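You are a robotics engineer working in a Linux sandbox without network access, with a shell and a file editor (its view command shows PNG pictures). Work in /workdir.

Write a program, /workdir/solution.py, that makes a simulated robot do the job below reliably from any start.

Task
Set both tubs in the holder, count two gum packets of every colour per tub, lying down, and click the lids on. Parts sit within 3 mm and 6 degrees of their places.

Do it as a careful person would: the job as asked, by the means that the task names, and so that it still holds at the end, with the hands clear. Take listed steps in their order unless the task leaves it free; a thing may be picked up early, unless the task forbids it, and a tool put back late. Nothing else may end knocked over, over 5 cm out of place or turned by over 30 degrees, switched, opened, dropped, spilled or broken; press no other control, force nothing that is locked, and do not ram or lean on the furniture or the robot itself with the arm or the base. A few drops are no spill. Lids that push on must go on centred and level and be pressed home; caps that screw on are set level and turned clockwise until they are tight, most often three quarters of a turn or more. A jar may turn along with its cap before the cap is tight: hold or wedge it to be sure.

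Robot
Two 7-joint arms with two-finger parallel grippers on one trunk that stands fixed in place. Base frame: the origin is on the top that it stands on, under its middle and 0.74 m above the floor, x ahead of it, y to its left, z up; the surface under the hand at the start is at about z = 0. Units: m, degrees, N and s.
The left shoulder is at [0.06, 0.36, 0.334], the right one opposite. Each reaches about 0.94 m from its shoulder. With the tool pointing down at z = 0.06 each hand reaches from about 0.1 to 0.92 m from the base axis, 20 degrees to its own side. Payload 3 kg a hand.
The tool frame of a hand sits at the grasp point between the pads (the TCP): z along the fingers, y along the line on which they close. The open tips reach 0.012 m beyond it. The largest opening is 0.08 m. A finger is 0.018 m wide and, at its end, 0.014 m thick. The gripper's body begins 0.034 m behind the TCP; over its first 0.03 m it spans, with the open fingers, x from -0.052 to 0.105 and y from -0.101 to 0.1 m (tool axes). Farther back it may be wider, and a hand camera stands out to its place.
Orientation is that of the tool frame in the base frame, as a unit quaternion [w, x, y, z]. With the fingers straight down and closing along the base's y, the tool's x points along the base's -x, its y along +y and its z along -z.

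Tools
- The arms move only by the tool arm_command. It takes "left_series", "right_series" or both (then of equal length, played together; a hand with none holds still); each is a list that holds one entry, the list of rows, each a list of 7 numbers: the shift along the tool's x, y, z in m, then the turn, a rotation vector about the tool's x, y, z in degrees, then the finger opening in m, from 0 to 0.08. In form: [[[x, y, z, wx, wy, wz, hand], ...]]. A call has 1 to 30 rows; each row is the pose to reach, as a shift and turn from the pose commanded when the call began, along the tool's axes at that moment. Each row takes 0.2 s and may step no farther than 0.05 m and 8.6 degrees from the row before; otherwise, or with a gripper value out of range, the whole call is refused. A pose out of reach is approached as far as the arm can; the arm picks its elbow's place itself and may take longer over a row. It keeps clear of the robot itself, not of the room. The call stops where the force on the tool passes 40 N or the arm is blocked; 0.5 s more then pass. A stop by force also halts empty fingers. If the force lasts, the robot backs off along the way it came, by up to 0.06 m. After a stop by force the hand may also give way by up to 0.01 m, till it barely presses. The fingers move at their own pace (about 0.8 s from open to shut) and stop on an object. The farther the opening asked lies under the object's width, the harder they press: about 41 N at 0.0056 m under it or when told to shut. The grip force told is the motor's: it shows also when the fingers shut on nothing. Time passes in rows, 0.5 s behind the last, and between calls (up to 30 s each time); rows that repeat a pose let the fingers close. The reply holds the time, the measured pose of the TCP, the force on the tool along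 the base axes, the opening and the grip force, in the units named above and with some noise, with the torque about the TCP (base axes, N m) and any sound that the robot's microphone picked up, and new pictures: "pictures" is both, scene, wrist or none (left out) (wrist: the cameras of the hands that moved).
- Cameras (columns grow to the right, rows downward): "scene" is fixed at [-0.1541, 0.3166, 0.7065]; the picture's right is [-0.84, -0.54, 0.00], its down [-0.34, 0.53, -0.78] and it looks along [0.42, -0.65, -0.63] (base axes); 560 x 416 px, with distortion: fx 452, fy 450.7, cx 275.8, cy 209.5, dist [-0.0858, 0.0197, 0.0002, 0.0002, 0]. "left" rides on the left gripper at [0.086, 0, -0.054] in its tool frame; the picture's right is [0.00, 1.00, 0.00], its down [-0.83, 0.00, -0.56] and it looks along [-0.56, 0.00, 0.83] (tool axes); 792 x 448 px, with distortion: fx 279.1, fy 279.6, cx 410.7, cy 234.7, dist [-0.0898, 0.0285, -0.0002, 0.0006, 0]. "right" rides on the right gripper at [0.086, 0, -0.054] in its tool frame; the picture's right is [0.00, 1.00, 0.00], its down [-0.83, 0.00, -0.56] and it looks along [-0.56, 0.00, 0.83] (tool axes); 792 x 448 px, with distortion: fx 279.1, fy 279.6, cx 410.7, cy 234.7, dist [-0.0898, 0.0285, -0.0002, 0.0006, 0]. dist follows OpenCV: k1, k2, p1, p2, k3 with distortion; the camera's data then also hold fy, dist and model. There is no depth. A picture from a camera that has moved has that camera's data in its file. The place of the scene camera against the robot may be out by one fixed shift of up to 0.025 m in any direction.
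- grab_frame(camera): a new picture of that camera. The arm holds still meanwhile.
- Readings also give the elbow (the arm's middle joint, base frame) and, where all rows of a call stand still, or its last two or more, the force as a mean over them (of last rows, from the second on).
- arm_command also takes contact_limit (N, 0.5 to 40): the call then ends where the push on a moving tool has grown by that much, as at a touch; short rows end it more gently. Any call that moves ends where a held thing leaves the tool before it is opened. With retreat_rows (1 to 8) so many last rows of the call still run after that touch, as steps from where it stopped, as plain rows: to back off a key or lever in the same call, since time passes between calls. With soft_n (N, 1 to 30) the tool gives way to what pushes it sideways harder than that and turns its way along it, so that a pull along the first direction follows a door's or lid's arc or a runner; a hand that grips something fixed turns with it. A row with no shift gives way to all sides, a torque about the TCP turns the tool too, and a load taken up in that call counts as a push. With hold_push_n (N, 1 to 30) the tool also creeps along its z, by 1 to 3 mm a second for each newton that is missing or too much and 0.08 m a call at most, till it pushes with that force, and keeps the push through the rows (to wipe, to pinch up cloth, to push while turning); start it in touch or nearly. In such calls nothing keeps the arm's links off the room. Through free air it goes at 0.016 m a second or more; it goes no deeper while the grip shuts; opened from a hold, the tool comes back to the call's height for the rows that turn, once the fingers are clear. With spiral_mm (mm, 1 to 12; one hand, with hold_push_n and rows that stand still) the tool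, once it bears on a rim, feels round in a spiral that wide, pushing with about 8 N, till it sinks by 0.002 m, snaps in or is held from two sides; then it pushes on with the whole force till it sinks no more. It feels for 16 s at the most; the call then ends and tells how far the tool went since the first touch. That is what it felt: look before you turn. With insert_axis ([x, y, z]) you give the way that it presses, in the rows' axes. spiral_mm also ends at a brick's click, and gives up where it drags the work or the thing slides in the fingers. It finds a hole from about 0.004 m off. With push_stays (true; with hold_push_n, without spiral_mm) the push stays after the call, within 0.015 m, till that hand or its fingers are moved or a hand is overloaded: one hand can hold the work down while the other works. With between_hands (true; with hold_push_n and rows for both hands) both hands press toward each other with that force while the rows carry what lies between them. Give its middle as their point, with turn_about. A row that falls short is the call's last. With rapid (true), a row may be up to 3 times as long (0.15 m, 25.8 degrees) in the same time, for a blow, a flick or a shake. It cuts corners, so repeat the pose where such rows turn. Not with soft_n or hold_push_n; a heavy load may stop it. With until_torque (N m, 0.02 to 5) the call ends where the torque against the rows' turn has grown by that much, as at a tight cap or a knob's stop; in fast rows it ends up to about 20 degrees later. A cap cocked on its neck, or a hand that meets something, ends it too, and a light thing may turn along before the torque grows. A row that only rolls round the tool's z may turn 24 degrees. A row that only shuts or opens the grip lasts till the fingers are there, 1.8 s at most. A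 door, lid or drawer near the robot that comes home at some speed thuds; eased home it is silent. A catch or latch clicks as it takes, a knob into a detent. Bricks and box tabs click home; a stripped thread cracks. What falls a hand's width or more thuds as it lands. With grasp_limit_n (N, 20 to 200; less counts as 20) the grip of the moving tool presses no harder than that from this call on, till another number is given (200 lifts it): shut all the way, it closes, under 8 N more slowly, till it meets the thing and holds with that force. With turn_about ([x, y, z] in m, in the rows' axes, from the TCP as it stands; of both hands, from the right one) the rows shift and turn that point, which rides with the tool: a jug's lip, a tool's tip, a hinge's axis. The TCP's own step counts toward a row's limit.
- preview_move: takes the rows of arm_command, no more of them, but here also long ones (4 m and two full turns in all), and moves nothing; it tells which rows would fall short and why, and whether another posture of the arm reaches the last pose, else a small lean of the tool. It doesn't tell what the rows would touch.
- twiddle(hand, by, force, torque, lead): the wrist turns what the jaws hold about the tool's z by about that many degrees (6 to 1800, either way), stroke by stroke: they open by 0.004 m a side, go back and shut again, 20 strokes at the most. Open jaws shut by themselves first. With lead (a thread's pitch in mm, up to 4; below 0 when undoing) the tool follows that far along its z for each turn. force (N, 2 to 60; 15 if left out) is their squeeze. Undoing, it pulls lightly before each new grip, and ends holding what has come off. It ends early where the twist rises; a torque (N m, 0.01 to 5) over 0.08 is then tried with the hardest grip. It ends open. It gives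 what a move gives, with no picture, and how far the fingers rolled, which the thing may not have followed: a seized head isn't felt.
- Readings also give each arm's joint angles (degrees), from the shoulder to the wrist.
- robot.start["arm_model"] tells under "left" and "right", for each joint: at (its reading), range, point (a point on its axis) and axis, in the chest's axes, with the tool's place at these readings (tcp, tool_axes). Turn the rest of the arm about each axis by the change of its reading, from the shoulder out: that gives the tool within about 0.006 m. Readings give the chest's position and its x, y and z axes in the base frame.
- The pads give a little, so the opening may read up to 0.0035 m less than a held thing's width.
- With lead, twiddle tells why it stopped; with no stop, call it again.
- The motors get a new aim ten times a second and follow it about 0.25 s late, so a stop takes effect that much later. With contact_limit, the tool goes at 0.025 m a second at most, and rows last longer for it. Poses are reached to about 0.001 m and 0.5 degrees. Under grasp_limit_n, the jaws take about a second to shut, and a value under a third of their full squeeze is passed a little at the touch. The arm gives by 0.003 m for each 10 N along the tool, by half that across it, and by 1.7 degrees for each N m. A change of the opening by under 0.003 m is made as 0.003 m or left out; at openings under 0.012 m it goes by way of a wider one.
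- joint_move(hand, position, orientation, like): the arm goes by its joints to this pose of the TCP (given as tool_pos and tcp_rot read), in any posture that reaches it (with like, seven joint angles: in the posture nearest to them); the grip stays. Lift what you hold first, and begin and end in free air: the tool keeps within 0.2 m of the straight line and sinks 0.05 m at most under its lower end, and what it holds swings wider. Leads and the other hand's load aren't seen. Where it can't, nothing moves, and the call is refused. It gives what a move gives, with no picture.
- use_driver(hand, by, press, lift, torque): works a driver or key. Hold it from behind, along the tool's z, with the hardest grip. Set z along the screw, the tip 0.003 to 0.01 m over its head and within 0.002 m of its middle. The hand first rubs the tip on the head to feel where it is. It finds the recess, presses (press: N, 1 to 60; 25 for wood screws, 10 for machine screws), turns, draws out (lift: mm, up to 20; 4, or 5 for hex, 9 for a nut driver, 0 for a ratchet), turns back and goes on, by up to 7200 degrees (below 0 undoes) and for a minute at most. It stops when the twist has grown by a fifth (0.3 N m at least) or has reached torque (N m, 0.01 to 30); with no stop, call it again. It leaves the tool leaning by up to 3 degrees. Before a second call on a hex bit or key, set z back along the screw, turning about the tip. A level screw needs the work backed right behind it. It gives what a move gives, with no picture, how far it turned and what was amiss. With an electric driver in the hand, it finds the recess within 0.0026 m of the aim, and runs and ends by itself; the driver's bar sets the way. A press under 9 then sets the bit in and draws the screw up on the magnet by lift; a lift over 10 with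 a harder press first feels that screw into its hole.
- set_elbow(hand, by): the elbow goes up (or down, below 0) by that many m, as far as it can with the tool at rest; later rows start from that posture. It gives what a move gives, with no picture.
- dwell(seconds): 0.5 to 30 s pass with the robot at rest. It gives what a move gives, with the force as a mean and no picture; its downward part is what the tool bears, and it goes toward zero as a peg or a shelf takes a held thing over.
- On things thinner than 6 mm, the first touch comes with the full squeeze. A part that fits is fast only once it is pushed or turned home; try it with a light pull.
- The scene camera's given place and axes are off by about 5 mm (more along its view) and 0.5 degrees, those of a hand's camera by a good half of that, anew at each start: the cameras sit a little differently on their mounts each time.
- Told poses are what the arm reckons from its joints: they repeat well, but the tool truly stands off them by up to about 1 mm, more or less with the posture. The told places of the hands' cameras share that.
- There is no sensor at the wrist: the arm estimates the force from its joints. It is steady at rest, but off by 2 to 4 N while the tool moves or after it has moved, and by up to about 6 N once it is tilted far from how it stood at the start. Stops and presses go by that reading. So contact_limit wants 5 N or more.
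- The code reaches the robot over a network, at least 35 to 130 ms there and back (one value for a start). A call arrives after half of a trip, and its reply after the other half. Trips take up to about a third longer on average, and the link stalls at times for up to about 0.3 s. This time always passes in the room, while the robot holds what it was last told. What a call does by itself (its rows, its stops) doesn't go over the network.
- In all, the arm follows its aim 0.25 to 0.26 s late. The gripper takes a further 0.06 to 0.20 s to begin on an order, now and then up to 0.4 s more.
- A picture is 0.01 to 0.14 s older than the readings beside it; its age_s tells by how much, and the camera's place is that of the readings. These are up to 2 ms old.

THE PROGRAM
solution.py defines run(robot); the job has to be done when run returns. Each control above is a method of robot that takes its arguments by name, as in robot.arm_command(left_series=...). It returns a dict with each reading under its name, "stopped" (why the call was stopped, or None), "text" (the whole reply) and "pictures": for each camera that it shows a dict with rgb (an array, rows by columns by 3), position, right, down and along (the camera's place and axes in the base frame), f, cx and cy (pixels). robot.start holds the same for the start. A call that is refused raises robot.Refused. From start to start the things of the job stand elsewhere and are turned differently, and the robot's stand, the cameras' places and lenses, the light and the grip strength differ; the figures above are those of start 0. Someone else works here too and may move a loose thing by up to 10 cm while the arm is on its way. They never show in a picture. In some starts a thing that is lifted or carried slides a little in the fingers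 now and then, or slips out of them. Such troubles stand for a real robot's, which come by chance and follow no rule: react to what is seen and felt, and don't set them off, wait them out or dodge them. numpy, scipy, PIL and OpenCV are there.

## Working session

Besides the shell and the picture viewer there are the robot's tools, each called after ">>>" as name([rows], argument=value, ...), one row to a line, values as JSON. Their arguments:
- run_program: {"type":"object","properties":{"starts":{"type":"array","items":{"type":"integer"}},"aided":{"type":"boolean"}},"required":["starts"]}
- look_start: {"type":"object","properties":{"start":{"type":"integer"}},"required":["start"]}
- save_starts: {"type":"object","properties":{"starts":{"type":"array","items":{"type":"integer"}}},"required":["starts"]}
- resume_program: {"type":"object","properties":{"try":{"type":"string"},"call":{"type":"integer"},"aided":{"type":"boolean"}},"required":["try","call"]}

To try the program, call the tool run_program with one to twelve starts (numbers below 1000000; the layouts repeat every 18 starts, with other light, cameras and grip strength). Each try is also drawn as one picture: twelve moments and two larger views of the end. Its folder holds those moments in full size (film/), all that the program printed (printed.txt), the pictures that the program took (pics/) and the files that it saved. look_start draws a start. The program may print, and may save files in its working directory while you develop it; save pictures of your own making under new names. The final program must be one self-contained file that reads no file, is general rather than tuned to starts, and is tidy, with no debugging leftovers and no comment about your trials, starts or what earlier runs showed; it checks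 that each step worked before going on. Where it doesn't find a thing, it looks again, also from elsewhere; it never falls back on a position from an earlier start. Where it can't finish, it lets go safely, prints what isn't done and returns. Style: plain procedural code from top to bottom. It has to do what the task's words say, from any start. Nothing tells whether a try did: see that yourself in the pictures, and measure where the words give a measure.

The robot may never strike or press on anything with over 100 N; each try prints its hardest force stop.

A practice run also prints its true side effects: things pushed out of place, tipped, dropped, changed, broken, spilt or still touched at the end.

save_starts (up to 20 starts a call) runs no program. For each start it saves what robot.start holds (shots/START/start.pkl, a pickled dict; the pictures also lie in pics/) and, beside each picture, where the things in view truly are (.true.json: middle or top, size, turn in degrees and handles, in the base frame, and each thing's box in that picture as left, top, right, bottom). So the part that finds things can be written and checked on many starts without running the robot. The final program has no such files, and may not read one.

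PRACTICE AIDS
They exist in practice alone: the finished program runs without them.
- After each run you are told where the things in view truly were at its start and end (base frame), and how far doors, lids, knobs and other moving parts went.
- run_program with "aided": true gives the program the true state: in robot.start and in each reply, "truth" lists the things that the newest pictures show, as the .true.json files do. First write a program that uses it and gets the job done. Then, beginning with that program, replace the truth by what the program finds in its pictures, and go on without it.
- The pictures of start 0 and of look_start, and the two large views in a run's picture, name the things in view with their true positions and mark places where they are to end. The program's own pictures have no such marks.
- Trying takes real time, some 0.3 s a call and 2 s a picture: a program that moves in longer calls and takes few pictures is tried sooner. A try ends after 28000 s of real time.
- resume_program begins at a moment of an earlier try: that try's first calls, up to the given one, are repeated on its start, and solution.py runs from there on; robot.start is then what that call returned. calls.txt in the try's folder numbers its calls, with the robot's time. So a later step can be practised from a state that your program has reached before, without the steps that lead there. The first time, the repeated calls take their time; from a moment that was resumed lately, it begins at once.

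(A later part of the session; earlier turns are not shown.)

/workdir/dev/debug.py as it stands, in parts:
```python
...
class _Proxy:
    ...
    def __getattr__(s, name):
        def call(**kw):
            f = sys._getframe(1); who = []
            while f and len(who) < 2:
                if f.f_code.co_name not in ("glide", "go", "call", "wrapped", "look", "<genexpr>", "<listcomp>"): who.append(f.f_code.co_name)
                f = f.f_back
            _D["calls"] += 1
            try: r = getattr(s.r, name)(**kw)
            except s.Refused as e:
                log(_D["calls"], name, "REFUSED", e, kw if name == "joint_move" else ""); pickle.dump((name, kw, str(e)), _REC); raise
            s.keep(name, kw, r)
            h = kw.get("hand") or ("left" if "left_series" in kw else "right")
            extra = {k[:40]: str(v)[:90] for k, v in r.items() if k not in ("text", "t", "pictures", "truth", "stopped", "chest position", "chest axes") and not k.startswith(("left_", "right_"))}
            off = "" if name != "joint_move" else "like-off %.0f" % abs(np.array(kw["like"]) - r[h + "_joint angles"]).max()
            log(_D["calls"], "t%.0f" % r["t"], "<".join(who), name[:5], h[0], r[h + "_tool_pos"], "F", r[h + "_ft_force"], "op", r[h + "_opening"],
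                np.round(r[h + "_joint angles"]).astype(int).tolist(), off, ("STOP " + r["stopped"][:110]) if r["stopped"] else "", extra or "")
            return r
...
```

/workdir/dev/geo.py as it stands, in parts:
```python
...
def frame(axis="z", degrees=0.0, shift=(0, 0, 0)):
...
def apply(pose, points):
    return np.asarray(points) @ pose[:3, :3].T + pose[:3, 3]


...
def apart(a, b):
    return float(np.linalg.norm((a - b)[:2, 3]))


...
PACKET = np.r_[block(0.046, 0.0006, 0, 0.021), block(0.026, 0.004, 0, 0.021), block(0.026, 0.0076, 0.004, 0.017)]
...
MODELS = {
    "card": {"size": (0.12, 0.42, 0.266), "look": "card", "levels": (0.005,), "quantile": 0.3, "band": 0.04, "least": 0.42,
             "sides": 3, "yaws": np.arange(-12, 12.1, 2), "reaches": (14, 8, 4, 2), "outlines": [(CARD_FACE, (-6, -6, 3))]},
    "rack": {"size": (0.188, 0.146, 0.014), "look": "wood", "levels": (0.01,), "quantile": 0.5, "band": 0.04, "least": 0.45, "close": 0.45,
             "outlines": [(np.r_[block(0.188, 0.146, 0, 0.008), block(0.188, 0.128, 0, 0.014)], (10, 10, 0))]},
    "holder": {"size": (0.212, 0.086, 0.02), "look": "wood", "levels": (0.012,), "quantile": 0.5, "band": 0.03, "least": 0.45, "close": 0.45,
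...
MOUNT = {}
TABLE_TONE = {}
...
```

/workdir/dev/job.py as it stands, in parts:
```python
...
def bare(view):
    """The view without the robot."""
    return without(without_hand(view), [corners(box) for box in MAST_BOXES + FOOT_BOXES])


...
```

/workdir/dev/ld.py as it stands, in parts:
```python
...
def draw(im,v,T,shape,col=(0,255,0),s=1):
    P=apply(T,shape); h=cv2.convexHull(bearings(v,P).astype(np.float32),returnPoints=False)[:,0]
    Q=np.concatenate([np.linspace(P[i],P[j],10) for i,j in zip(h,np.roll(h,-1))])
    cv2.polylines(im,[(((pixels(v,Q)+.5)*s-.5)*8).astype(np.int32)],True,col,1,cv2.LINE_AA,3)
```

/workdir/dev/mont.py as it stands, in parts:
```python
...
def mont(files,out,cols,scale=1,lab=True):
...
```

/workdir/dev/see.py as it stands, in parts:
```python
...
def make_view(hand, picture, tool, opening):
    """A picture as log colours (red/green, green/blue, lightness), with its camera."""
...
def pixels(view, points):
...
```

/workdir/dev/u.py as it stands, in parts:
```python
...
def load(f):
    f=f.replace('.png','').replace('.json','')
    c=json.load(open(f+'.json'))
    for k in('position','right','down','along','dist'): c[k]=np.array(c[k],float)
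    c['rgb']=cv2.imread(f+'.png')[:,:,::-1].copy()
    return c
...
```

```bash
cd /workdir; cut -c1-330 runs/011_start2/log.txt | head -12; echo; cut -c1-260 runs/011_start5/log.txt | head -130
```

```text
1 t2 do_job<run arm_c r [0.6954, -0.0712, 0.4201] F [-0.8, 0.0, -1.0] op 0.0801 [23, 28, 2, 67, -1, 85, 25]   {'right joints allow a turn about the tool': '[100.0, -240.0]'}
2 t4 do_job<run arm_c l [0.4119, 0.3777, 0.4207] F [-0.6, 0.9, -2.0] op 0.0801 [-7, -38, 3, 141, 2, 77, -5]   {"left joints allow a turn about the tool'": '[270.0, -180.0]'}
3 t5 travel<travel joint r [0.6982, -0.0989, 0.4207] F [-6.1, -2.5, 0.2] op 0.0801 [21, 25, 2, 71, -1, 83, 22] like-off 50 STOP stopped (right hand): the force on the tool passed its limit at 44 N (the readings are from after the stop); t {'stops so far': '1, the hardest at 44 N', 'stopped (right hand)': 'the force on the tool p
!!!!! Setback: the right arm was held up
===== recover
4 t6 travel<travel joint r [0.699, -0.1123, 0.4216] F [-3.0, -0.7, 1.0] op 0.0801 [20, 23, 2, 74, -2, 82, 21] like-off 50 STOP stopped (right hand): the force on the tool passed its limit at 40 N (the readings are from after the stop); t {'stops so far': '2, the hardest at 44 N', 'stopped (right hand)': 'the force on the tool pa
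!!!!! Setback: the right arm was held up
===== recover
5 t7 travel<travel joint r [0.6989, -0.1371, 0.4218] F [-4.9, -0.2, 1.5] op 0.0801 [19, 21, 1, 77, -1, 80, 18] like-off 48 STOP stopped (right hand): the force on the tool passed its limit at 40 N (the readings are from after the stop); t {'stops so far': '3, the hardest at 44 N', 'stopped (right hand)': 'the force on the tool p
!!!!! Setback: the right arm was held up
===== recover
6 t8 travel<travel joint r [0.6998, -0.1564, 0.4219] F [-6.4, -0.7, 0.4] op 0.0801 [18, 19, 1, 80, -2, 78, 16] like-off 48 STOP stopped (right hand): the force on the tool passed its limit at 40 N (the readings are from after the stop); t {'stops so far': '4, the hardest at 44 N', 'stopped (right hand)': 'the force on the tool p

1 t2 do_job<run arm_c r [0.5739, -0.3603, 0.4198] F [-1.5, -0.9, -0.6] op 0.08 [2, -9, -1, 115, 0, 73, 0]   {'right joints allow a turn about the tool': '[120.0, -210.0]'}
2 t4 do_job<run arm_c l [0.5852, 0.3711, 0.4197] F [0.3, -1.6, 0.5] op 0.08 [-1, -7, 0, 113, 0, 73, -1]   {"left joints allow a turn about the tool'": '[210.0, -120.0]'}
3 t7 travel<travel joint r [0.1373, -0.7997, 0.326] F [2.0, -2.0, -3.5] op 0.08 [-80, -17, 0, 138, 0, 59, -60] like-off 0  
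4 t9 travel<survey joint l [0.3614, 0.6788, 0.4403] F [0.9, -2.3, 0.3] op 0.08 [-38, -12, -2, 114, -14, 94, -39] like-off 1  
5 t11 snap<survey arm_c l [0.3602, 0.6801, 0.4401] F [1.0, -2.2, 0.2] op 0.08 [-38, -12, -2, 114, -14, 94, -39]   {"left joints allow a turn about the tool'": '[170.0, -160.0]'}
6 t13 travel<survey joint l [0.3593, 0.4195, 0.4402] F [1.5, -0.1, -0.2] op 0.08 [-9, -31, 0, 131, -3, 102, -9] like-off 0  
7 t14 snap<survey arm_c l [0.3595, 0.4199, 0.4401] F [1.5, -0.1, -0.2] op 0.08 [-9, -31, 0, 131, -3, 102, -9]   {"left joints allow a turn about the tool'": '[280.0, -210.0]'}
8 t16 travel<survey joint l [0.3603, 0.1396, 0.4395] F [1.9, 0.3, -0.2] op 0.08 [20, -22, 8, 123, 13, 98, 27] like-off 1  
9 t16 snap<survey arm_c l [0.3601, 0.1401, 0.4398] F [1.8, 0.5, -0.1] op 0.08 [20, -22, 8, 123, 13, 98, 27]   {"left joints allow a turn about the tool'": '[310.0, -100.0]'}
10 t19 travel<travel joint l [0.4411, 0.5225, 0.3786] F [-0.3, -1.8, -0.3] op 0.08 [-29, -19, 3, 130, 6, 79, -16] like-off 1  
11 t21 travel<travel joint l [0.1366, 0.7996, 0.3259] F [1.9, 1.1, 1.7] op 0.08 [-80, -17, 0, 138, 0, 59, -60] like-off 0  
12 t23 travel<survey joint r [0.4506, -0.5145, 0.3786] F [-0.4, -1.1, -1.8] op 0.08 [-27, -18, 2, 130, 6, 78, -15] like-off 1  
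13 t26 travel<survey joint r [0.3597, -0.1198, 0.4404] F [-0.1, 0.7, -2.0] op 0.08 [26, -20, 6, 122, 13, 97, 30] like-off 0  
14 t26 snap<survey arm_c r [0.36, -0.1197, 0.4403] F [-0.5, 1.5, -2.0] op 0.08 [26, -20, 6, 122, 13, 97, 30]   {'right joints allow a turn about the tool': '[90.0, -250.0]'}
15 t28 travel<survey joint r [0.36, -0.4, 0.4398] F [0.5, -1.4, -1.4] op 0.08 [-6, -31, 0, 131, -2, 102, -6] like-off 0  
16 t29 snap<survey arm_c r [0.36, -0.4001, 0.4398] F [0.8, -0.9, -0.9] op 0.08 [-6, -31, 0, 131, -2, 102, -6]   {'right joints allow a turn about the tool': '[200.0, -280.0]'}
17 t31 travel<survey joint r [0.3595, -0.68, 0.4399] F [-1.6, -0.2, -0.6] op 0.08 [-38, -12, -2, 114, -14, 95, -39] like-off 1  
18 t32 snap<survey arm_c r [0.3596, -0.6799, 0.4399] F [-1.9, -0.6, -0.7] op 0.08 [-38, -12, -2, 114, -14, 94, -39]   {'right joints allow a turn about the tool': '[160.0, -170.0]'}
19 t40 travel<close_views joint r [0.4509, -0.2702, 0.1998] F [-0.5, -1.5, -2.1] op 0.08 [9, -12, 4, 155, 1, 38, 12] like-off 1  
20 t41 snap<close_views arm_c r [0.4509, -0.2704, 0.2] F [-0.5, -1.3, -2.1] op 0.08 [9, -12, 4, 155, 1, 38, 12]   {'right joints allow a turn about the tool': '[110.0, -230.0]'}
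     refit tub True [0.64] (0.4753 -0.2709 0.0000 y95.5) moved 3.8 err[2.3 0.1 0.0 mm -0.5 deg tilt 0] 0.0s
21 t43 travel<travel joint r [0.4184, -0.5973, 0.2604] F [2.1, -0.1, -0.9] op 0.08 [-34, -15, 0, 146, 0, 48, -24] like-off 2  
22 t46 travel<travel joint r [0.1383, -0.7995, 0.3266] F [-0.5, 0.9, -1.0] op 0.08 [-80, -17, 0, 138, 0, 59, -60] like-off 0  
23 t48 travel<close_views joint l [0.5168, 0.6271, 0.2001] F [-1.2, -0.6, 0.2] op 0.08 [-17, 8, -13, 131, 2, 42, -32] like-off 5  
24 t49 snap<close_views arm_c l [0.5166, 0.6273, 0.2002] F [-1.2, -0.6, 0.2] op 0.08 [-17, 8, -13, 131, 2, 42, -32]   {"left joints allow a turn about the tool'": '[180.0, -150.0]'}
     refit tub True [0.38] (0.5365 0.6278 0.0000 y173.5) moved 0.7 err[174.5 605.8 0.0 mm 0.5 deg tilt 0] 0.0s
25 t52 travel<close_views joint l [0.5042, 0.2417, 0.333] F [-0.3, -0.3, 0.3] op 0.08 [14, -15, 0, 135, 0, 60, -67] like-off 1  
26 t54 travel<close_views joint l [0.2528, -0.2895, 0.1994] F [-0.6, 0.2, -0.3] op 0.08 [61, 31, 14, 96, -9, 54, -101] like-off 2  
27 t56 snap<close_views arm_c l [0.2529, -0.2905, 0.1996] F [0.1, 0.1, -0.9] op 0.08 [61, 31, 14, 96, -9, 54, -101]   {"left joints allow a turn about the tool'": '[10.0, -30.0]'}
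     refit rack True [0.76] (0.2362 -0.2912 0.0000 y79.9) moved 3.7  0.0s
28 t58 travel<close_views joint l [0.3899, 0.2273, 0.2001] F [0.7, -1.4, 1.0] op 0.08 [19, -21, 3, 163, 2, 38, -160] like-off 1  
29 t60 snap<close_views arm_c l [0.3901, 0.2268, 0.2] F [0.7, -1.4, 1.1] op 0.08 [19, -21, 3, 163, 2, 38, -160]   {"left joints allow a turn about the tool'": '[90.0, -320.0]'}
     refit rack True [0.82] (0.2926 0.2242 0.0000 y90.9) moved 3.4  0.0s
30 t62 travel<close_views joint l [0.2901, -0.0292, 0.1997] F [0.8, -1.6, 0.7] op 0.08 [34, -4, 25, 146, 3, 38, -123] like-off 3  
31 t64 snap<close_views arm_c l [0.289, -0.0302, 0.1998] F [0.1, -1.9, 0.6] op 0.08 [34, -4, 25, 146, 3, 38, -123]   {"left joints allow a turn about the tool'": '[80.0, -240.0]'}
     refit holder True [0.9] (0.2701 -0.0312 0.0000 y89.7) moved 1.8  0.0s
   card (0.5182 0.0377 0.0000 y177.5) 0.73
   rack (0.2362 -0.2912 0.0000 y79.9) 0.81
   rack (0.2926 0.2242 0.0000 y90.9) 0.72
   holder (0.2701 -0.0312 0.0000 y89.7) 0.76
   lid (0.3969 -0.4109 0.0000 y27.4) 0.86
   lid (0.1416 0.0538 0.0000 y93.7) 0.82
   tub (0.4753 -0.2709 0.0000 y95.5) 0.57
   tub (0.5365 0.6278 0.0000 y173.5) 0.5
   green (0.2626 -0.3660 0.0085 y169.9) 0
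   green (0.1858 -0.3523 0.0085 y169.9) 0
   purple (0.2706 -0.3207 0.0085 y169.9) 0
   purple (0.1938 -0.3070 0.0085 y169.9) 0
   orange (0.2787 -0.2754 0.0085 y169.9) 0
   green (0.2019 -0.2618 0.0085 y169.9) 0
   orange (0.2867 -0.2301 0.0085 y169.9) 0
   green (0.2099 -0.2165 0.0085 y169.9) 0
   white (0.2526 0.2927 0.0085 y0.9) 0
   white (0.3306 0.2938 0.0085 y0.9) 0
   white (0.2533 0.2467 0.0085 y0.9) 0
   orange (0.3313 0.2478 0.0085 y0.9) 0
   white (0.2540 0.2007 0.0085 y0.9) 0
   purple (0.3320 0.2018 0.0085 y0.9) 0
   orange (0.2547 0.1547 0.0085 y0.9) 0
   purple (0.3326 0.1558 0.0085 y0.9) 0
===== seat_tub
== come_down ('tub', '(0.4753 -0.2709 0.0000 y95.5)', ('left', (0.08, 0, 0, 0, 0, 0.0), 0), np.float64(0.4), 'None')
32 t67 travel<come_down joint l [0.4749, -0.2711, 0.1396] F [-1.7, -1.0, 0.9] op 0.08 [50, 51, 9, 70, -8, 60, -24] like-off 0  
33 t68 snap<come_down arm_c l [0.4751, -0.2709, 0.1399] F [-1.6, -1.1, 1.1] op 0.08 [50, 51, 9, 70, -8, 60, -24]   {"left joints allow a turn about the tool'": '[200.0, -160.0]'}
     refit tub True [0.5] (0.4738 -0.2740 0.0000 y95.3) moved 3.4 err[0.8 -3.0 0.0 mm -0.7 deg tilt 0] 0.0s
34 t69 come_down<take arm_c l [0.4734, -0.2741, 0.0858] F [0.1, -0.4, 1.4] op 0.08 [51, 56, 9, 70, -9, 55, -24]   {"left joints allow a turn about the tool'": '[200.0, -160.0]'}
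35 t70 snap<come_down arm_c l [0.4736, -0.2739, 0.0861] F [0.1, -0.2, 1.1] op 0.08 [51, 56, 9, 70, -9, 55, -24]   {"left joints allow a turn about the tool'": '[200.0, -160.0]'}
     refit tub True [0.69] (0.4737 -0.2722 0.0000 y95.3) moved 1.9 err[0.7 -1.2 0.0 mm -0.7 deg tilt 0] 0.0s
36 t73 take<fetch arm_c l [0.4742, -0.2726, 0.0518] F [-0.5, -1.3, 1.5] op 0.08 [51, 59, 9, 68, -9, 53, -24]   {"left joints allow a turn about the tool'": '[200.0, -160.0]'}
37 t74 take<fetch arm_c l [0.4742, -0.2727, 0.0519] F [-0.5, -1.3, 1.7] op 0.0577 [51, 59, 9, 68, -9, 53, -24]   {"left joints allow a turn about the tool'": '[200.0, -160.0]'}
38 t75 take<fetch arm_c l [0.4742, -0.2728, 0.0636] F [-0.3, 0.4, 0.1] op 0.0577 [51, 58, 9, 69, -9, 54, -24]   {"left joints allow a turn about the tool'": '[200.0, -160.0]'}
39 t77 rise<take arm_c l [0.4746, -0.2717, 0.1397] F [1.2, -1.9, 0.2] op 0.0577 [50, 51, 10, 70, -8, 60, -24]   {"left joints allow a turn about the tool'": '[200.0, -160.0]'}
40 t80 travel<bring_over joint l [0.2704, 0.021, 0.1501] F [0.4, -0.3, 1.9] op 0.0577 [48, -5, 11, 156, 2, 28, -33] like-off 4  
41 t81 snap<bring_over arm_c l [0.2704, 0.0208, 0.15] F [0.5, -0.3, 2.0] op 0.0577 [48, -5, 11, 156, 2, 28, -33]   {"left joints allow a turn about the tool'": '[170.0, -150.0]'}
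     hold err[0.4 -2.2 0.0 mm -0.2 deg tilt 0]
42 t82 seat_tub<keep_trying arm_c l [0.2706, 0.0206, 0.0818] F [0.5, -0.4, 1.4] op 0.0577 [47, 8, 10, 156, -5, 16, -29]   {"left joints allow a turn about the tool'": '[220.0, -160.0]'}
43 t85 seat_tub<keep_trying arm_c l [0.2706, 0.0204, 0.0599] F [0.3, 0.6, 3.0] op 0.0577 [51, 13, 6, 155, -5, 12, -29]  STOP stopped in row 10 (left hand): the force on the tool changed by as much as was asked; the commanded pose now l {"left joints allow a tu
44 t86 let_go<seat_tub arm_c l [0.2706, 0.0204, 0.0599] F [0.2, 0.5, 1.9] op 0.0797 [51, 13, 6, 155, -5, 12, -29]   {"left joints allow a turn about the tool'": '[220.0, -200.0]'}
45 t88 rise<seat_tub arm_c l [0.2699, 0.0212, 0.1602] F [1.8, -0.9, 2.0] op 0.0797 [49, -7, 9, 156, 2, 30, -34]   {"left joints allow a turn about the tool'": '[180.0, -150.0]'}
46 t89 snap<seat_tub arm_c l [0.27, 0.021, 0.1599] F [1.7, -0.9, 2.0] op 0.0797 [49, -7, 9, 156, 2, 30, -34]   {"left joints allow a turn about the tool'": '[180.0, -150.0]'}
===== seat_tub
== easing None 0s
!!!!! Setback: no tub can be reached
===== recover
===== seat_tub
== easing None 0s
!!!!! Setback: no tub can be reached
===== recover
===== seat_tub
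== easing None 0s
!!!!! Setback: no tub can be reached
===== recover
===== seat_tub
== easing None 0s
!!!!! Setback: no tub can be reached
===== recover
===== seat_tub
== easing None 0s
!!!!! Setback: no tub can be reached
===== recover
===== seat_tub
== easing None 0s
!!!!! Setback: no tub can be reached
===== recover
47 t92 let_go<run arm_c r [0.1372, -0.7993, 0.3262] F [1.3, 0.1, -0.4] op 0.08 [-80, -17, 0, 138, 0, 59, -60]   {'right joints allow a turn about the tool': '[220.0, -190.0]'}
48 t93 let_go<run arm_c l [0.27, 0.021, 0.1599] F [1.8, -0.9, 2.1] op 0.0797 [49, -7, 9, 156, 2, 30, -34]   {"left joints allow a turn about the tool'": '[180.0, -150.0]'}
49 t96 travel<keep_trying joint l [0.485, 0.4414, 0.2382] F [1.1, -1.1, 0.4] op 0.0797 [-15, -12, 4, 147, 1, 45, -47] like-off 1  
50 t98 travel<keep_trying joint l [0.1369, 0.7993, 0.3266] F [1.6, -1.5, 0.7] op 0.0797 [-80, -17, 0, 138, 0, 59, -60] like-off 0  
!!!!! Not done: a tub is not in the holder; nothing is packed
```

View /workdir/runs/011_start2/film.png

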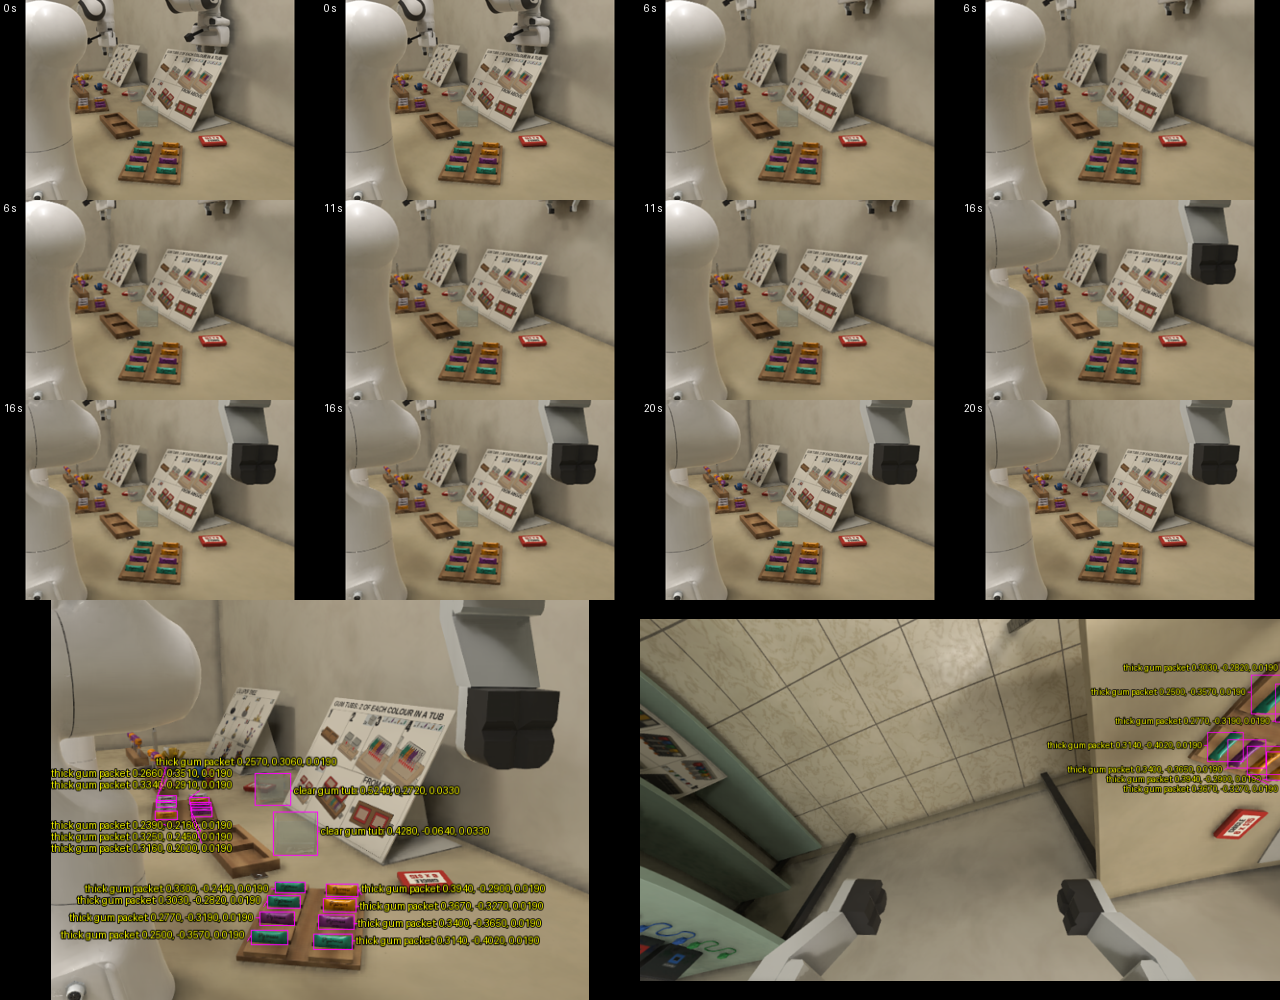

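```bash
cd /workdir; sed -i 's/if k not in ("text", "t", "pictures", "truth", "stopped", "chest position", "chest axes") and not k.startswith(("left_", "right_"))}/if k not in ("text", "t", "pictures", "truth", "stopped", "chest position", "chest axes") and not k.startswith(("left_", "right_", "stopped", "left joints allow", "right joints allow"))}/' dev/debug.py
cl(){ sed -E 's/ +\{.(left|right) joints allow.*//; s/np.float64//g' | cut -c1-230; }; grep -n "add_packet" runs/011_start11/log.txt | head -1; sed -n '/===== add_packet/,$p' runs/011_start11/log.txt | cl | head -120
```

```text
102:===== add_packet green (6.8,)
===== add_packet green (6.8,)
== come_down ('green', '(0.2693 -0.2464 0.0085 y173.3)', ('left', (0.028, 180, 0, 0, 0.0, 0.0), 0), (2.6), 'None')
62 t133 travel<travel joint r [0.5126, -0.4603, 0.2405] F [-0.5, 1.3, -1.5] op 0.0796 [-16, -7, 4, 142, -2, 45, -47] like-off 2  
63 t136 travel<travel joint r [0.1374, -0.7987, 0.3263] F [-0.2, 1.6, -0.6] op 0.0796 [-80, -17, 0, 138, 0, 59, -60] like-off 0  
64 t139 travel<come_down joint l [0.6141, 0.4079, 0.2533] F [-1.3, 0.0, 0.2] op 0.0799 [-11, 7, 7, 122, -5, 52, 5] like-off 1  
65 t141 travel<come_down joint l [0.5659, 0.0333, 0.2003] F [-0.5, -0.3, 0.3] op 0.0799 [24, 19, 10, 114, -8, 48, 38] like-off 0  
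66 t144 travel<come_down joint l [0.269, -0.2464, 0.1394] F [-0.5, -0.8, 0.7] op 0.0799 [58, 31, 14, 106, -10, 44, 70] like-off 0  
67 t145 snap<come_down arm_c l [0.2692, -0.2461, 0.1395] F [-0.6, -1.1, 0.4] op 0.0279 [58, 31, 14, 106, -10, 44, 70]
     refit rack True [0.85] (0.2971 -0.3201 0.0000 y83.2) moved 2.9  0.0s
     refit green True [0.74] (0.2646 -0.2474 0.0085 y172.5) moved 2.1 err[-3.4 -0.4 0.0 mm -0.5 deg tilt 90] 0.0s
68 t146 come_down<take arm_c l [0.265, -0.2476, 0.0692] F [0.2, -1.0, 1.4] op 0.0279 [60, 38, 12, 106, -12, 37, 72]
69 t147 snap<come_down arm_c l [0.265, -0.2475, 0.0693] F [0.3, -0.9, 1.1] op 0.0279 [60, 38, 12, 106, -12, 37, 72]
     refit rack True [0.71] (0.2978 -0.3209 0.0000 y83.1) moved 1.1  0.0s
     refit green True [0.65] (0.2624 -0.2470 0.0085 y173.2) moved 3.2 err[-5.6 -0.0 0.0 mm 0.2 deg tilt 90] 0.0s
70 t150 take<fetch arm_c l [0.2622, -0.2473, 0.0354] F [-1.1, -0.4, 1.6] op 0.0279 [61, 42, 11, 105, -13, 34, 73]
71 t151 take<fetch arm_c l [0.2622, -0.2474, 0.0355] F [-1.1, -0.4, 1.7] op 0.0068 [61, 42, 11, 105, -13, 34, 73]
72 t152 take<fetch arm_c l [0.2623, -0.2472, 0.047] F [-0.7, -0.1, -1.0] op 0.0068 [61, 41, 11, 105, -13, 35, 73]
73 t154 rise<take arm_c l [0.2623, -0.2464, 0.14] F [-0.8, -1.1, -0.8] op 0.0068 [59, 30, 13, 107, -10, 44, 71]
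74 t159 travel<bring_over joint l [0.3204, -0.0799, 0.1249] F [-1.0, -3.2, 0.7] op 0.0068 [45, 14, 14, 135, -7, 30, -116] like-off 3  
75 t160 snap<bring_over arm_c l [0.3205, -0.0798, 0.1248] F [-1.7, -3.8, 0.2] op 0.0068 [45, 14, 14, 136, -7, 30, -116]
     in tub []
     in tub []
     hold err[5.6 0.1 0.8 mm -0.2 deg tilt 90]
76 t161 add_packet<keep_trying arm_c l [0.3194, -0.0735, 0.1158] F [-0.1, -0.2, 1.3] op 0.0068 [45, 15, 14, 136, -7, 30, -116]
77 t162 add_packet<keep_trying arm_c l [0.3197, -0.0738, 0.1009] F [-0.4, -1.3, 0.6] op 0.0068 [45, 17, 13, 136, -8, 28, -116]  STOP stopped in row 2 (left hand): the force on the tool changed by as much as was asked; the commande
!!!!! Setback: the left hand was held up
===== recover
78 t163 rise<recover arm_c l [0.319, -0.0729, 0.1501] F [-1.1, -0.1, -1.5] op 0.0068 [43, 10, 16, 136, -4, 34, -118]
79 t169 travel<bring_over joint l [0.2004, -0.0498, 0.1398] F [0.1, -0.8, -0.4] op 0.0068 [59, 2, 12, 150, -1, 28, 71] like-off 6  
80 t170 snap<bring_over arm_c l [0.2003, -0.05, 0.1397] F [0.1, -0.8, -0.4] op 0.0068 [59, 2, 12, 150, -1, 28, 71]
     hold err[-5.7 0.0 0.7 mm -0.3 deg tilt 90]
81 t171 set_down<recover arm_c l [0.2002, -0.0501, 0.0385] F [-0.9, -0.5, 1.7] op 0.0068 [62, 20, 7, 148, -10, 12, 79]
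82 t173 set_down<recover arm_c l [0.1999, -0.0497, 0.0274] F [-0.6, -0.8, 2.2] op 0.0068 [63, 22, 6, 148, -11, 11, 80]  STOP stopped in row 6 (left hand): the force on the tool changed by as much as was asked; the commanded pose n
83 t174 let_go<set_down arm_c l [0.1999, -0.0497, 0.0273] F [-0.7, -0.9, 1.9] op 0.0279 [63, 22, 6, 148, -11, 11, 80]
84 t176 rise<set_down arm_c l [0.1993, -0.0497, 0.1398] F [0.9, 0.1, -0.9] op 0.0279 [58, 2, 13, 150, -1, 28, 72]
===== add_packet green (6.8,)
== come_down ('green', '(0.2000 -0.0500 0.0000 y0.0)', ('left', (0.028, 0, 0, 0, 0.0, 0.0), 0), (0.4), 'None')
85 t178 travel<come_down joint l [0.2003, -0.0497, 0.1399] F [0.4, 0.5, -0.9] op 0.0279 [58, 2, 13, 150, -1, 28, 72] like-off 5  
86 t178 snap<come_down arm_c l [0.2003, -0.0497, 0.1399] F [0.4, 0.4, -0.9] op 0.0279 [58, 2, 13, 150, -1, 28, 72]
     refit green True [0.52] (0.2004 -0.0495 0.0000 y179.2) moved 0.6 err[-5.6 0.5 -0.5 mm -0.8 deg tilt 90] 0.0s
87 t180 come_down<take arm_c l [0.2005, -0.0494, 0.0605] F [-0.5, -0.3, 1.5] op 0.0279 [55, 16, 13, 149, -13, 16, 79]
88 t181 snap<come_down arm_c l [0.2006, -0.0494, 0.0604] F [-0.6, -0.3, 1.4] op 0.0279 [55, 16, 13, 149, -13, 16, 79]
     refit green True [0.47] (0.1993 -0.0497 0.0000 y179.1) moved 1.1 err[-6.7 0.3 -0.5 mm -0.9 deg tilt 90] 0.0s
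89 t183 take<fetch arm_c l [0.199, -0.0498, 0.0261] F [-1.0, -1.3, 0.6] op 0.0279 [60, 22, 8, 147, -18, 12, 84]
90 t184 take<fetch arm_c l [0.199, -0.0498, 0.0261] F [-1.0, -1.2, 0.7] op 0.0071 [60, 22, 8, 147, -18, 12, 84]
91 t185 take<fetch arm_c l [0.199, -0.0495, 0.0386] F [-1.6, -0.1, -1.4] op 0.0071 [59, 20, 9, 148, -16, 13, 83]
92 t187 rise<take arm_c l [0.1979, -0.0494, 0.1398] F [-0.8, -0.8, -0.5] op 0.0071 [53, 2, 18, 150, -2, 28, 72]
93 t192 travel<bring_over joint l [0.3195, -0.0802, 0.1243] F [-1.9, -0.6, -0.3] op 0.0071 [44, 15, 14, 135, -7, 31, -116] like-off 4  
94 t193 snap<bring_over arm_c l [0.3194, -0.0803, 0.1244] F [-2.0, -0.6, -0.4] op 0.0071 [44, 15, 14, 135, -7, 31, -116]
     in tub []
     in tub []
     hold err[5.4 -0.3 -0.6 mm 0.1 deg tilt 90]
95 t194 add_packet<keep_trying arm_c l [0.3203, -0.0724, 0.116] F [-0.8, -1.4, 0.6] op 0.0071 [44, 15, 14, 137, -7, 29, -116]
96 t196 add_packet<keep_trying arm_c l [0.3209, -0.0726, 0.0996] F [-0.8, -0.8, 0.6] op 0.0071 [44, 18, 14, 136, -9, 27, -115]  STOP stopped in row 3 (left hand): the force on the tool changed by as much as was asked; the commande
!!!!! Setback: the left hand was held up
===== recover
97 t197 rise<recover arm_c l [0.3203, -0.0722, 0.1504] F [-0.9, -0.9, -1.0] op 0.0071 [42, 10, 16, 136, -5, 34, -118]
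98 t202 travel<bring_over joint l [0.2003, -0.0496, 0.1402] F [1.2, -1.5, 0.3] op 0.0071 [59, 2, 12, 150, -1, 28, 72] like-off 5  
99 t203 snap<bring_over arm_c l [0.2002, -0.0496, 0.1402] F [0.1, -0.6, -0.2] op 0.0071 [59, 2, 12, 150, -1, 28, 72]
     hold err[-6.7 0.4 -0.8 mm 0.0 deg tilt 89]
100 t204 set_down<recover arm_c l [0.1994, -0.0507, 0.0379] F [0.1, 0.1, 1.7] op 0.0071 [56, 20, 12, 148, -16, 13, 83]
101 t206 set_down<recover arm_c l [0.1997, -0.0507, 0.0266] F [-0.9, -1.7, 0.9] op 0.0071 [58, 23, 10, 147, -18, 12, 84]
102 t207 let_go<set_down arm_c l [0.1997, -0.0507, 0.0266] F [-0.9, -1.7, 0.9] op 0.0282 [58, 23, 10, 147, -18, 12, 84]
103 t209 rise<set_down arm_c l [0.1998, -0.0502, 0.1397] F [-0.4, -1.6, 0.1] op 0.0282 [50, 2, 21, 150, -1, 28, 72]
===== add_packet green (6.8,)
== come_down ('green', '(0.2000 -0.0500 0.0000 y0.0)', ('left', (0.028, 0, 0, 0, 0.0, 0.0), 0), (0.4), 'None')
104 t211 snap<come_down arm_c l [0.1997, -0.0503, 0.1395] F [-0.5, -1.6, -0.1] op 0.0282 [50, 2, 21, 150, -1, 28, 72]
     refit green True [0.48] (0.2010 -0.0511 0.0000 y1.5) moved 1.5 err[-5.0 -0.1 -0.5 mm 1.5 deg tilt 90] 0.0s
105 t212 come_down<take arm_c l [0.2011, -0.0512, 0.0608] F [-0.6, 0.0, 1.1] op 0.0282 [53, 16, 15, 148, -15, 16, 84]
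106 t213 snap<come_down arm_c l [0.2011, -0.051, 0.061] F [-0.5, -0.1, 1.0] op 0.0282 [53, 16, 15, 149, -15, 16, 84]
     refit green True [0.43] (0.1997 -0.0513 0.0000 y1.2) moved 1.2 err[-6.3 -0.3 -0.5 mm 1.2 deg tilt 90] 0.0s
107 t215 take<fetch arm_c l [0.2, -0.0508, 0.0265] F [-0.3, -0.2, 1.9] op 0.0282 [57, 23, 10, 147, -20, 11, 87]
108 t217 take<fetch arm_c l [0.2001, -0.0508, 0.0264] F [-0.3, -0.2, 1.9] op 0.0071 [57, 23, 10, 147, -20, 11, 87]
109 t218 take<fetch arm_c l [0.1998, -0.0511, 0.0382] F [-1.0, -0.5, -1.6] op 0.0071 [56, 20, 12, 148, -18, 13, 86]
110 t220 rise<take arm_c l [0.1994, -0.0513, 0.1397] F [-0.4, -1.4, -0.6] op 0.0071 [49, 2, 22, 150, -2, 28, 74]
111 t225 travel<bring_over joint l [0.3203, -0.0799, 0.125] F [-0.7, -1.0, 0.3] op 0.0071 [44, 15, 15, 135, -7, 31, -115] like-off 5  
112 t226 snap<bring_over arm_c l [0.3203, -0.0799, 0.1249] F [-0.9, -1.5, 0.2] op 0.0071 [43, 15, 15, 135, -7, 31, -116]
     in tub []
     in tub []
     hold err[5.3 0.1 -0.1 mm -0.2 deg tilt 90]
113 t227 add_packet<keep_trying arm_c l [0.3196, -0.0734, 0.1157] F [-0.4, -0.3, 0.5] op 0.0071 [46, 15, 12, 136, -6, 29, -116]
114 t229 add_packet<keep_trying arm_c l [0.32, -0.0736, 0.0996] F [0.0, -0.3, 1.2] op 0.0071 [46, 17, 12, 136, -8, 27, -116]  STOP stopped in row 3 (left hand): the force on the tool changed by as much as was asked; the commanded 
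!!!!! Setback: the left hand was held up
===== recover
115 t230 rise<recover arm_c l [0.3195, -0.0728, 0.1507] F [0.2, -1.1, -0.4] op 0.0071 [44, 10, 14, 137, -5, 33, -118]
116 t235 travel<bring_over joint l [0.1996, -0.0498, 0.1396] F [0.3, -1.1, 0.0] op 0.0071 [60, 2, 11, 150, 0, 28, 71] like-off 7  
117 t236 snap<bring_over arm_c l [0.1997, -0.0498, 0.1396] F [0.3, -1.2, 0.1] op 0.0071 [60, 2, 11, 150, 0, 28, 71]
     hold err[-6.3 0.2 -0.4 mm -0.1 deg tilt 89]
118 t238 set_down<recover arm_c l [0.2003, -0.0497, 0.0383] F [-1.3, -0.4, 0.9] op 0.0071 [64, 20, 6, 148, -10, 12, 79]
119 t240 set_down<recover arm_c l [0.2008, -0.0495, 0.0271] F [0.0, -1.3, 0.8] op 0.0071 [64, 22, 5, 148, -11, 11, 79]
120 t241 let_go<set_down arm_c l [0.2008, -0.0495, 0.0271] F [0.0, -1.3, 0.8] op 0.0282 [64, 22, 5, 148, -11, 11, 79]
121 t242 rise<set_down arm_c l [0.2, -0.0494, 0.1405] F [-1.1, -1.7, -1.1] op 0.0282 [60, 2, 11, 150, -1, 28, 72]
===== add_packet green (6.8,)
== come_down ('green', '(0.2000 -0.0500 0.0000 y0.0)', ('left', (0.028, 0, 0, 0, 0.0, 0.0), 0), (0.4), 'None')
122 t244 travel<come_down joint l [0.2001, -0.0496, 0.14] F [-1.1, -1.7, -1.2] op 0.0282 [60, 2, 11, 150, -1, 28, 72] like-off 6  
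123 t245 snap<come_down arm_c l [0.2001, -0.0496, 0.1401] F [-1.1, -1.8, -1.2] op 0.0282 [60, 2, 11, 150, -1, 28, 72]
     refit green True [0.52] (0.2011 -0.0490 0.0000 y179.1) moved 1.5 err[-5.9 0.0 -0.5 mm -0.9 deg tilt 90] 0.0s
124 t246 come_down<take arm_c l [0.2006, -0.0492, 0.0604] F [-0.8, -0.5, 0.4] op 0.0282 [61, 16, 9, 149, -8, 15, 76]
125 t247 snap<come_down arm_c l [0.2006, -0.0491, 0.0603] F [-1.0, -0.4, 0.4] op 0.0282 [61, 16, 9, 149, -8, 15, 76]
     refit green True [0.48] (0.2004 -0.0491 0.0000 y178.8) moved 0.8 err[-6.6 -0.1 -0.5 mm -1.2 deg tilt 90] 0.0s
126 t249 take<fetch arm_c l [0.2008, -0.0496, 0.0265] F [-0.8, -0.9, 0.7] op 0.0282 [63, 22, 6, 147, -10, 11, 78]
127 t251 take<fetch arm_c l [0.2008, -0.0495, 0.0263] F [-0.8, -0.9, 0.8] op 0.0071 [63, 22, 6, 147, -10, 11, 78]
128 t252 take<fetch arm_c l [0.2008, -0.0493, 0.0383] F [-0.1, -1.2, -2.3] op 0.0071 [62, 20, 7, 148, -10, 13, 77]
129 t254 rise<take arm_c l [0.2003, -0.0489, 0.1402] F [-0.5, -0.6, -2.2] op 0.0071 [58, 2, 13, 150, 0, 28, 70]
130 t259 travel<bring_over joint l [0.3204, -0.0791, 0.1248] F [-0.6, -0.9, 0.3] op 0.0071 [45, 14, 14, 135, -7, 31, -116] like-off 3  
131 t260 snap<bring_over arm_c l [0.3204, -0.0791, 0.1247] F [-0.6, -0.9, 0.3] op 0.0071 [45, 14, 14, 135, -7, 31, -116]
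     in tub []
     in tub []
     hold err[5.4 -0.1 -0.3 mm 0.1 deg tilt 90]
132 t261 add_packet<keep_trying arm_c l [0.3191, -0.0737, 0.1157] F [-0.4, -1.3, 0.1] op 0.0071 [45, 15, 14, 136, -7, 29, -116]
133 t262 add_packet<keep_trying arm_c l [0.3195, -0.0744, 0.0996] F [-0.9, -0.4, 1.1] op 0.0071 [45, 18, 13, 136, -9, 27, -115]  STOP stopped in row 2 (left hand): the force on the tool changed by as much as was asked; the command
!!!!! Setback: the left hand was held up
===== recover
134 t263 rise<recover arm_c l [0.3192, -0.0736, 0.1502] F [0.5, -1.5, -0.9] op 0.0071 [43, 10, 16, 136, -5, 34, -118]
135 t269 travel<bring_over joint l [0.2007, -0.0502, 0.1399] F [1.1, -0.9, -0.7] op 0.0071 [59, 2, 12, 150, 0, 28, 71] like-off 6  
136 t270 snap<bring_over arm_c l [0.2007, -0.0502, 0.1398] F [1.5, -1.1, -0.8] op 0.0071 [59, 2, 12, 150, 0, 28, 71]
     hold err[-6.4 -0.2 -0.2 mm 0.1 deg tilt 90]
137 t271 set_down<recover arm_c l [0.1996, -0.0497, 0.038] F [-0.8, -1.0, 0.2] op 0.0071 [58, 20, 10, 148, -16, 13, 84]
138 t273 set_down<recover arm_c l [0.2, -0.0502, 0.0265] F [-0.4, -0.4, 2.8] op 0.0071 [60, 22, 8, 147, -17, 11, 84]  STOP stopped in row 6 (left hand): the force on the tool changed by as much as was asked; the commanded pose now
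139 t274 let_go<set_down arm_c l [0.2, -0.0502, 0.0264] F [-0.5, -0.2, 2.4] op 0.0282 [60, 22, 8, 147, -17, 11, 84]
```

```bash
cd /workdir; cat >> dev/ld.py <<'E'
def stream(f):
    with open(f,'rb') as h:
        while True:
            try: yield pickle.load(h)
            except EOFError: return
class Run:
    def __init__(s,name):
        s.dir=glob.glob(f'/workdir/runs/{name}')[0]; s.rec=list(stream(s.dir+'/rec.pkl')); s.meta={m['id']:m for m in stream(s.dir+'/views.pkl')}
        last=s.meta[max(s.meta)]; s.mount,s.table=last['mount'],last['table']
    def view(s,i,mask=True):
        m=s.meta[i]; r=s.rec[i][2]; p=dict(r['pictures'][m['hand']]); p['rgb']=cv2.imdecode(p['rgb'],1)
        MOUNT.update(s.mount); TABLE_TONE.update(s.table)
        v=make_view(m['hand'],p,m['tool'],m['opening']); v=bare(v) if mask else v
        v.update(rgb=p['rgb'],truth=r.get('truth'),meta=m,id=i); return v
    def ids(s,*who): return [i for i,m in s.meta.items() if all(w in m['who'] for w in who)]
    def show(s,ids,out='v/a.png',cols=3,scale=0.7,crop=None,things=False):
        ims=[]
        for i in ids:
            v=s.view(i); im=v['rgb'][:,:,::-1].copy()
            if crop: x0,y0,x1,y1=crop
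            else: x0,y0,x1,y1=0,0,792,448
            im=cv2.resize(im,None,fx=scale,fy=scale,interpolation=cv2.INTER_CUBIC if scale>1 else cv2.INTER_AREA)
            if things:
                L=v['meta']['load']
                for t in v['meta']['things']+([{'kind':L['kind'],'pose':v['tool']@L['hold']}] if L else []):
                    if t['pose'] is not None and apart(t['pose'],v['tool'])<0.25: draw(im,v,t['pose'],MODELS[t['kind']]['outlines'][0][0],s=scale)
            im=im[int(y0*scale):int(y1*scale),int(x0*scale):int(x1*scale)].copy()
            cv2.putText(im,str(i),(5,15),0,0.5,(0,255,255),1); ims.append(im)
        mont(ims,out,cols)
E
cat > dev/t8.py <<'E'
exec(open('/workdir/dev/ld.py').read())
R=Run('011_start5'); R.show([5,7,9,14,20,24],'v/a.png',2,0.9)
E
python3 dev/t8.py
```

```text
(no output)
```

View /workdir/v/a.png

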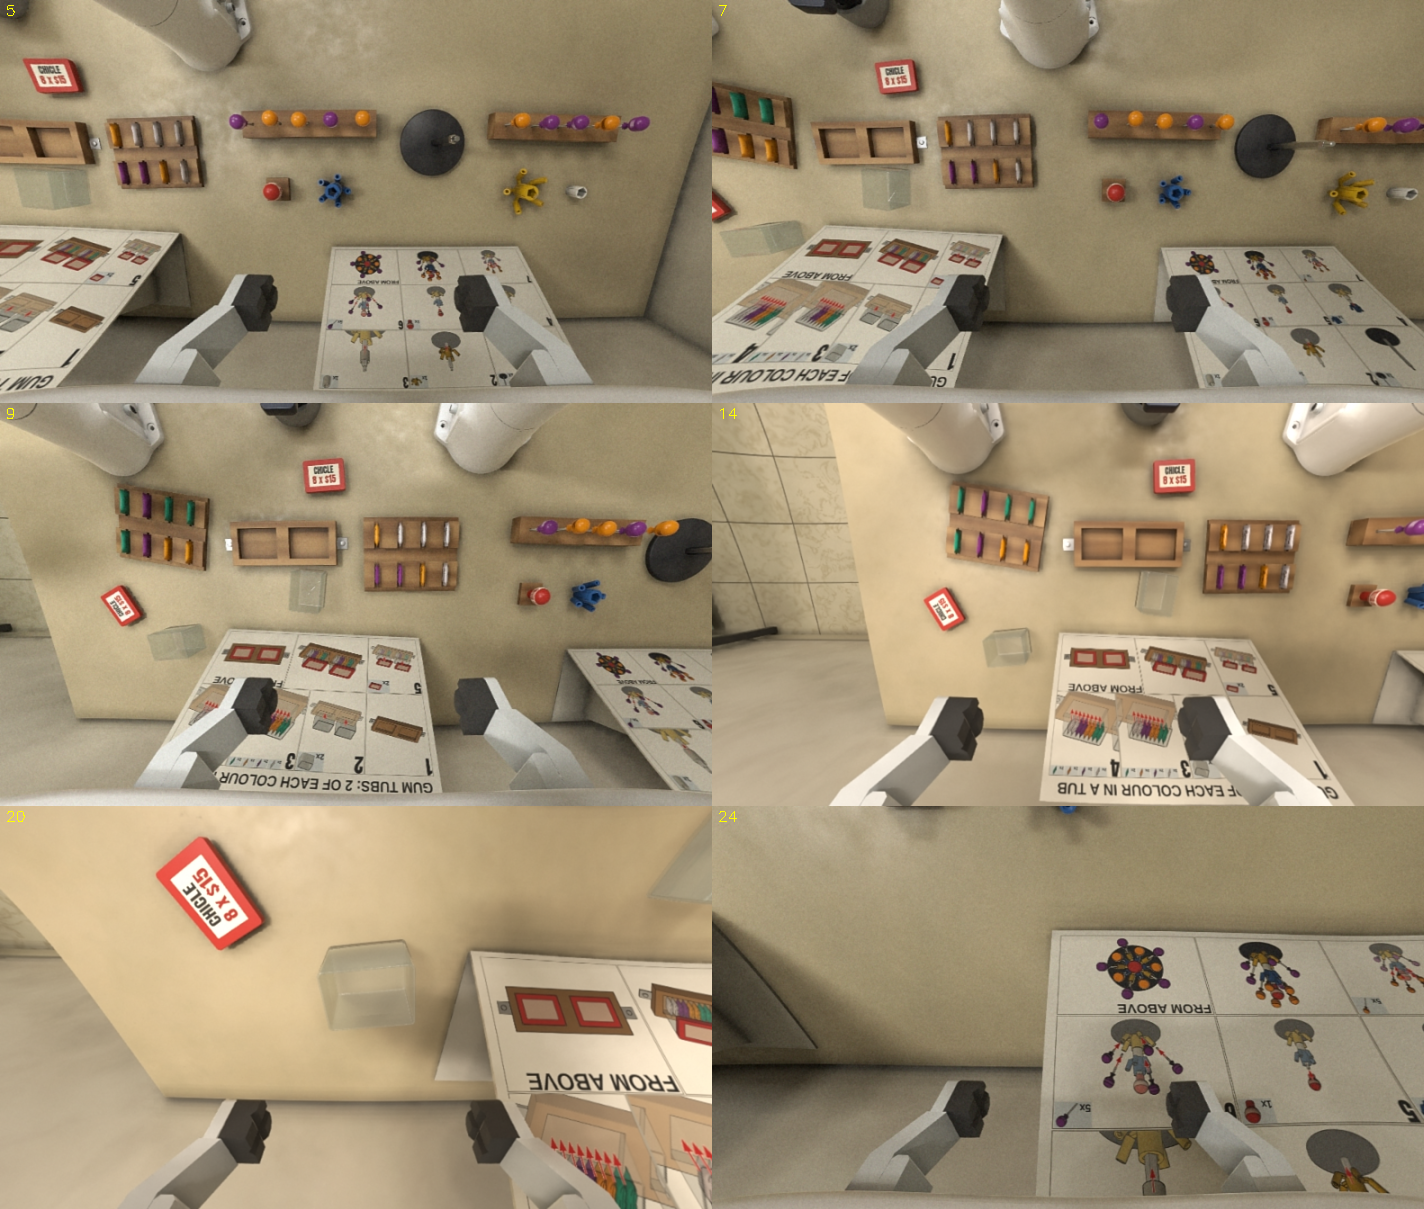

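```bash
cd /workdir; cat >> dev/ld.py <<'E'
def tpose(t):
    if 'packet' in t['name']: return frame('z',t['yaw'],(*t['centre'][:2],t['centre'][2]-0.0105))
    return frame('z',t['yaw'],(*t['centre'][:2],t['centre'][2]-0.033))
def zoom(v,centre,half,s,shapes=(),label=''):
    c=pixels(v,centre).astype(int); im=cv2.resize(v['rgb'][:,:,::-1],None,fx=s,fy=s,interpolation=cv2.INTER_CUBIC)
    for T,shape,col in shapes: draw(im,v,T,shape,col,s)
    im=cv2.copyMakeBorder(im,*[half*s]*4,cv2.BORDER_CONSTANT); c=c.clip(0,(791,447))
    im=im[c[1]*s:(c[1]+2*half)*s,c[0]*s:(c[0]+2*half)*s].copy(); cv2.putText(im,f"{v['id']} {label}",(5,15),0,0.5,(0,255,255),1); return im
E
cat > dev/t8.py <<'E'
exec(open('/workdir/dev/ld.py').read())
R=Run('011_start11'); ims=[]
for i in (67,69,75,86,88):
    v=R.view(i); P=[tpose(t) for t in v['truth'] if 'packet' in t['name']]; T=min(P,key=lambda T:norm((T-v['tool'])[:3,3]))
    ims.append(zoom(v,apply(T,(0,0,.01)),62,3)); ims.append(zoom(v,apply(T,(0,0,.01)),62,3,[(T,PACKET,(255,255,255))]))
mont(ims,'v/a.png',4)
E
python3 dev/t8.py
```

```text
(no output)
```

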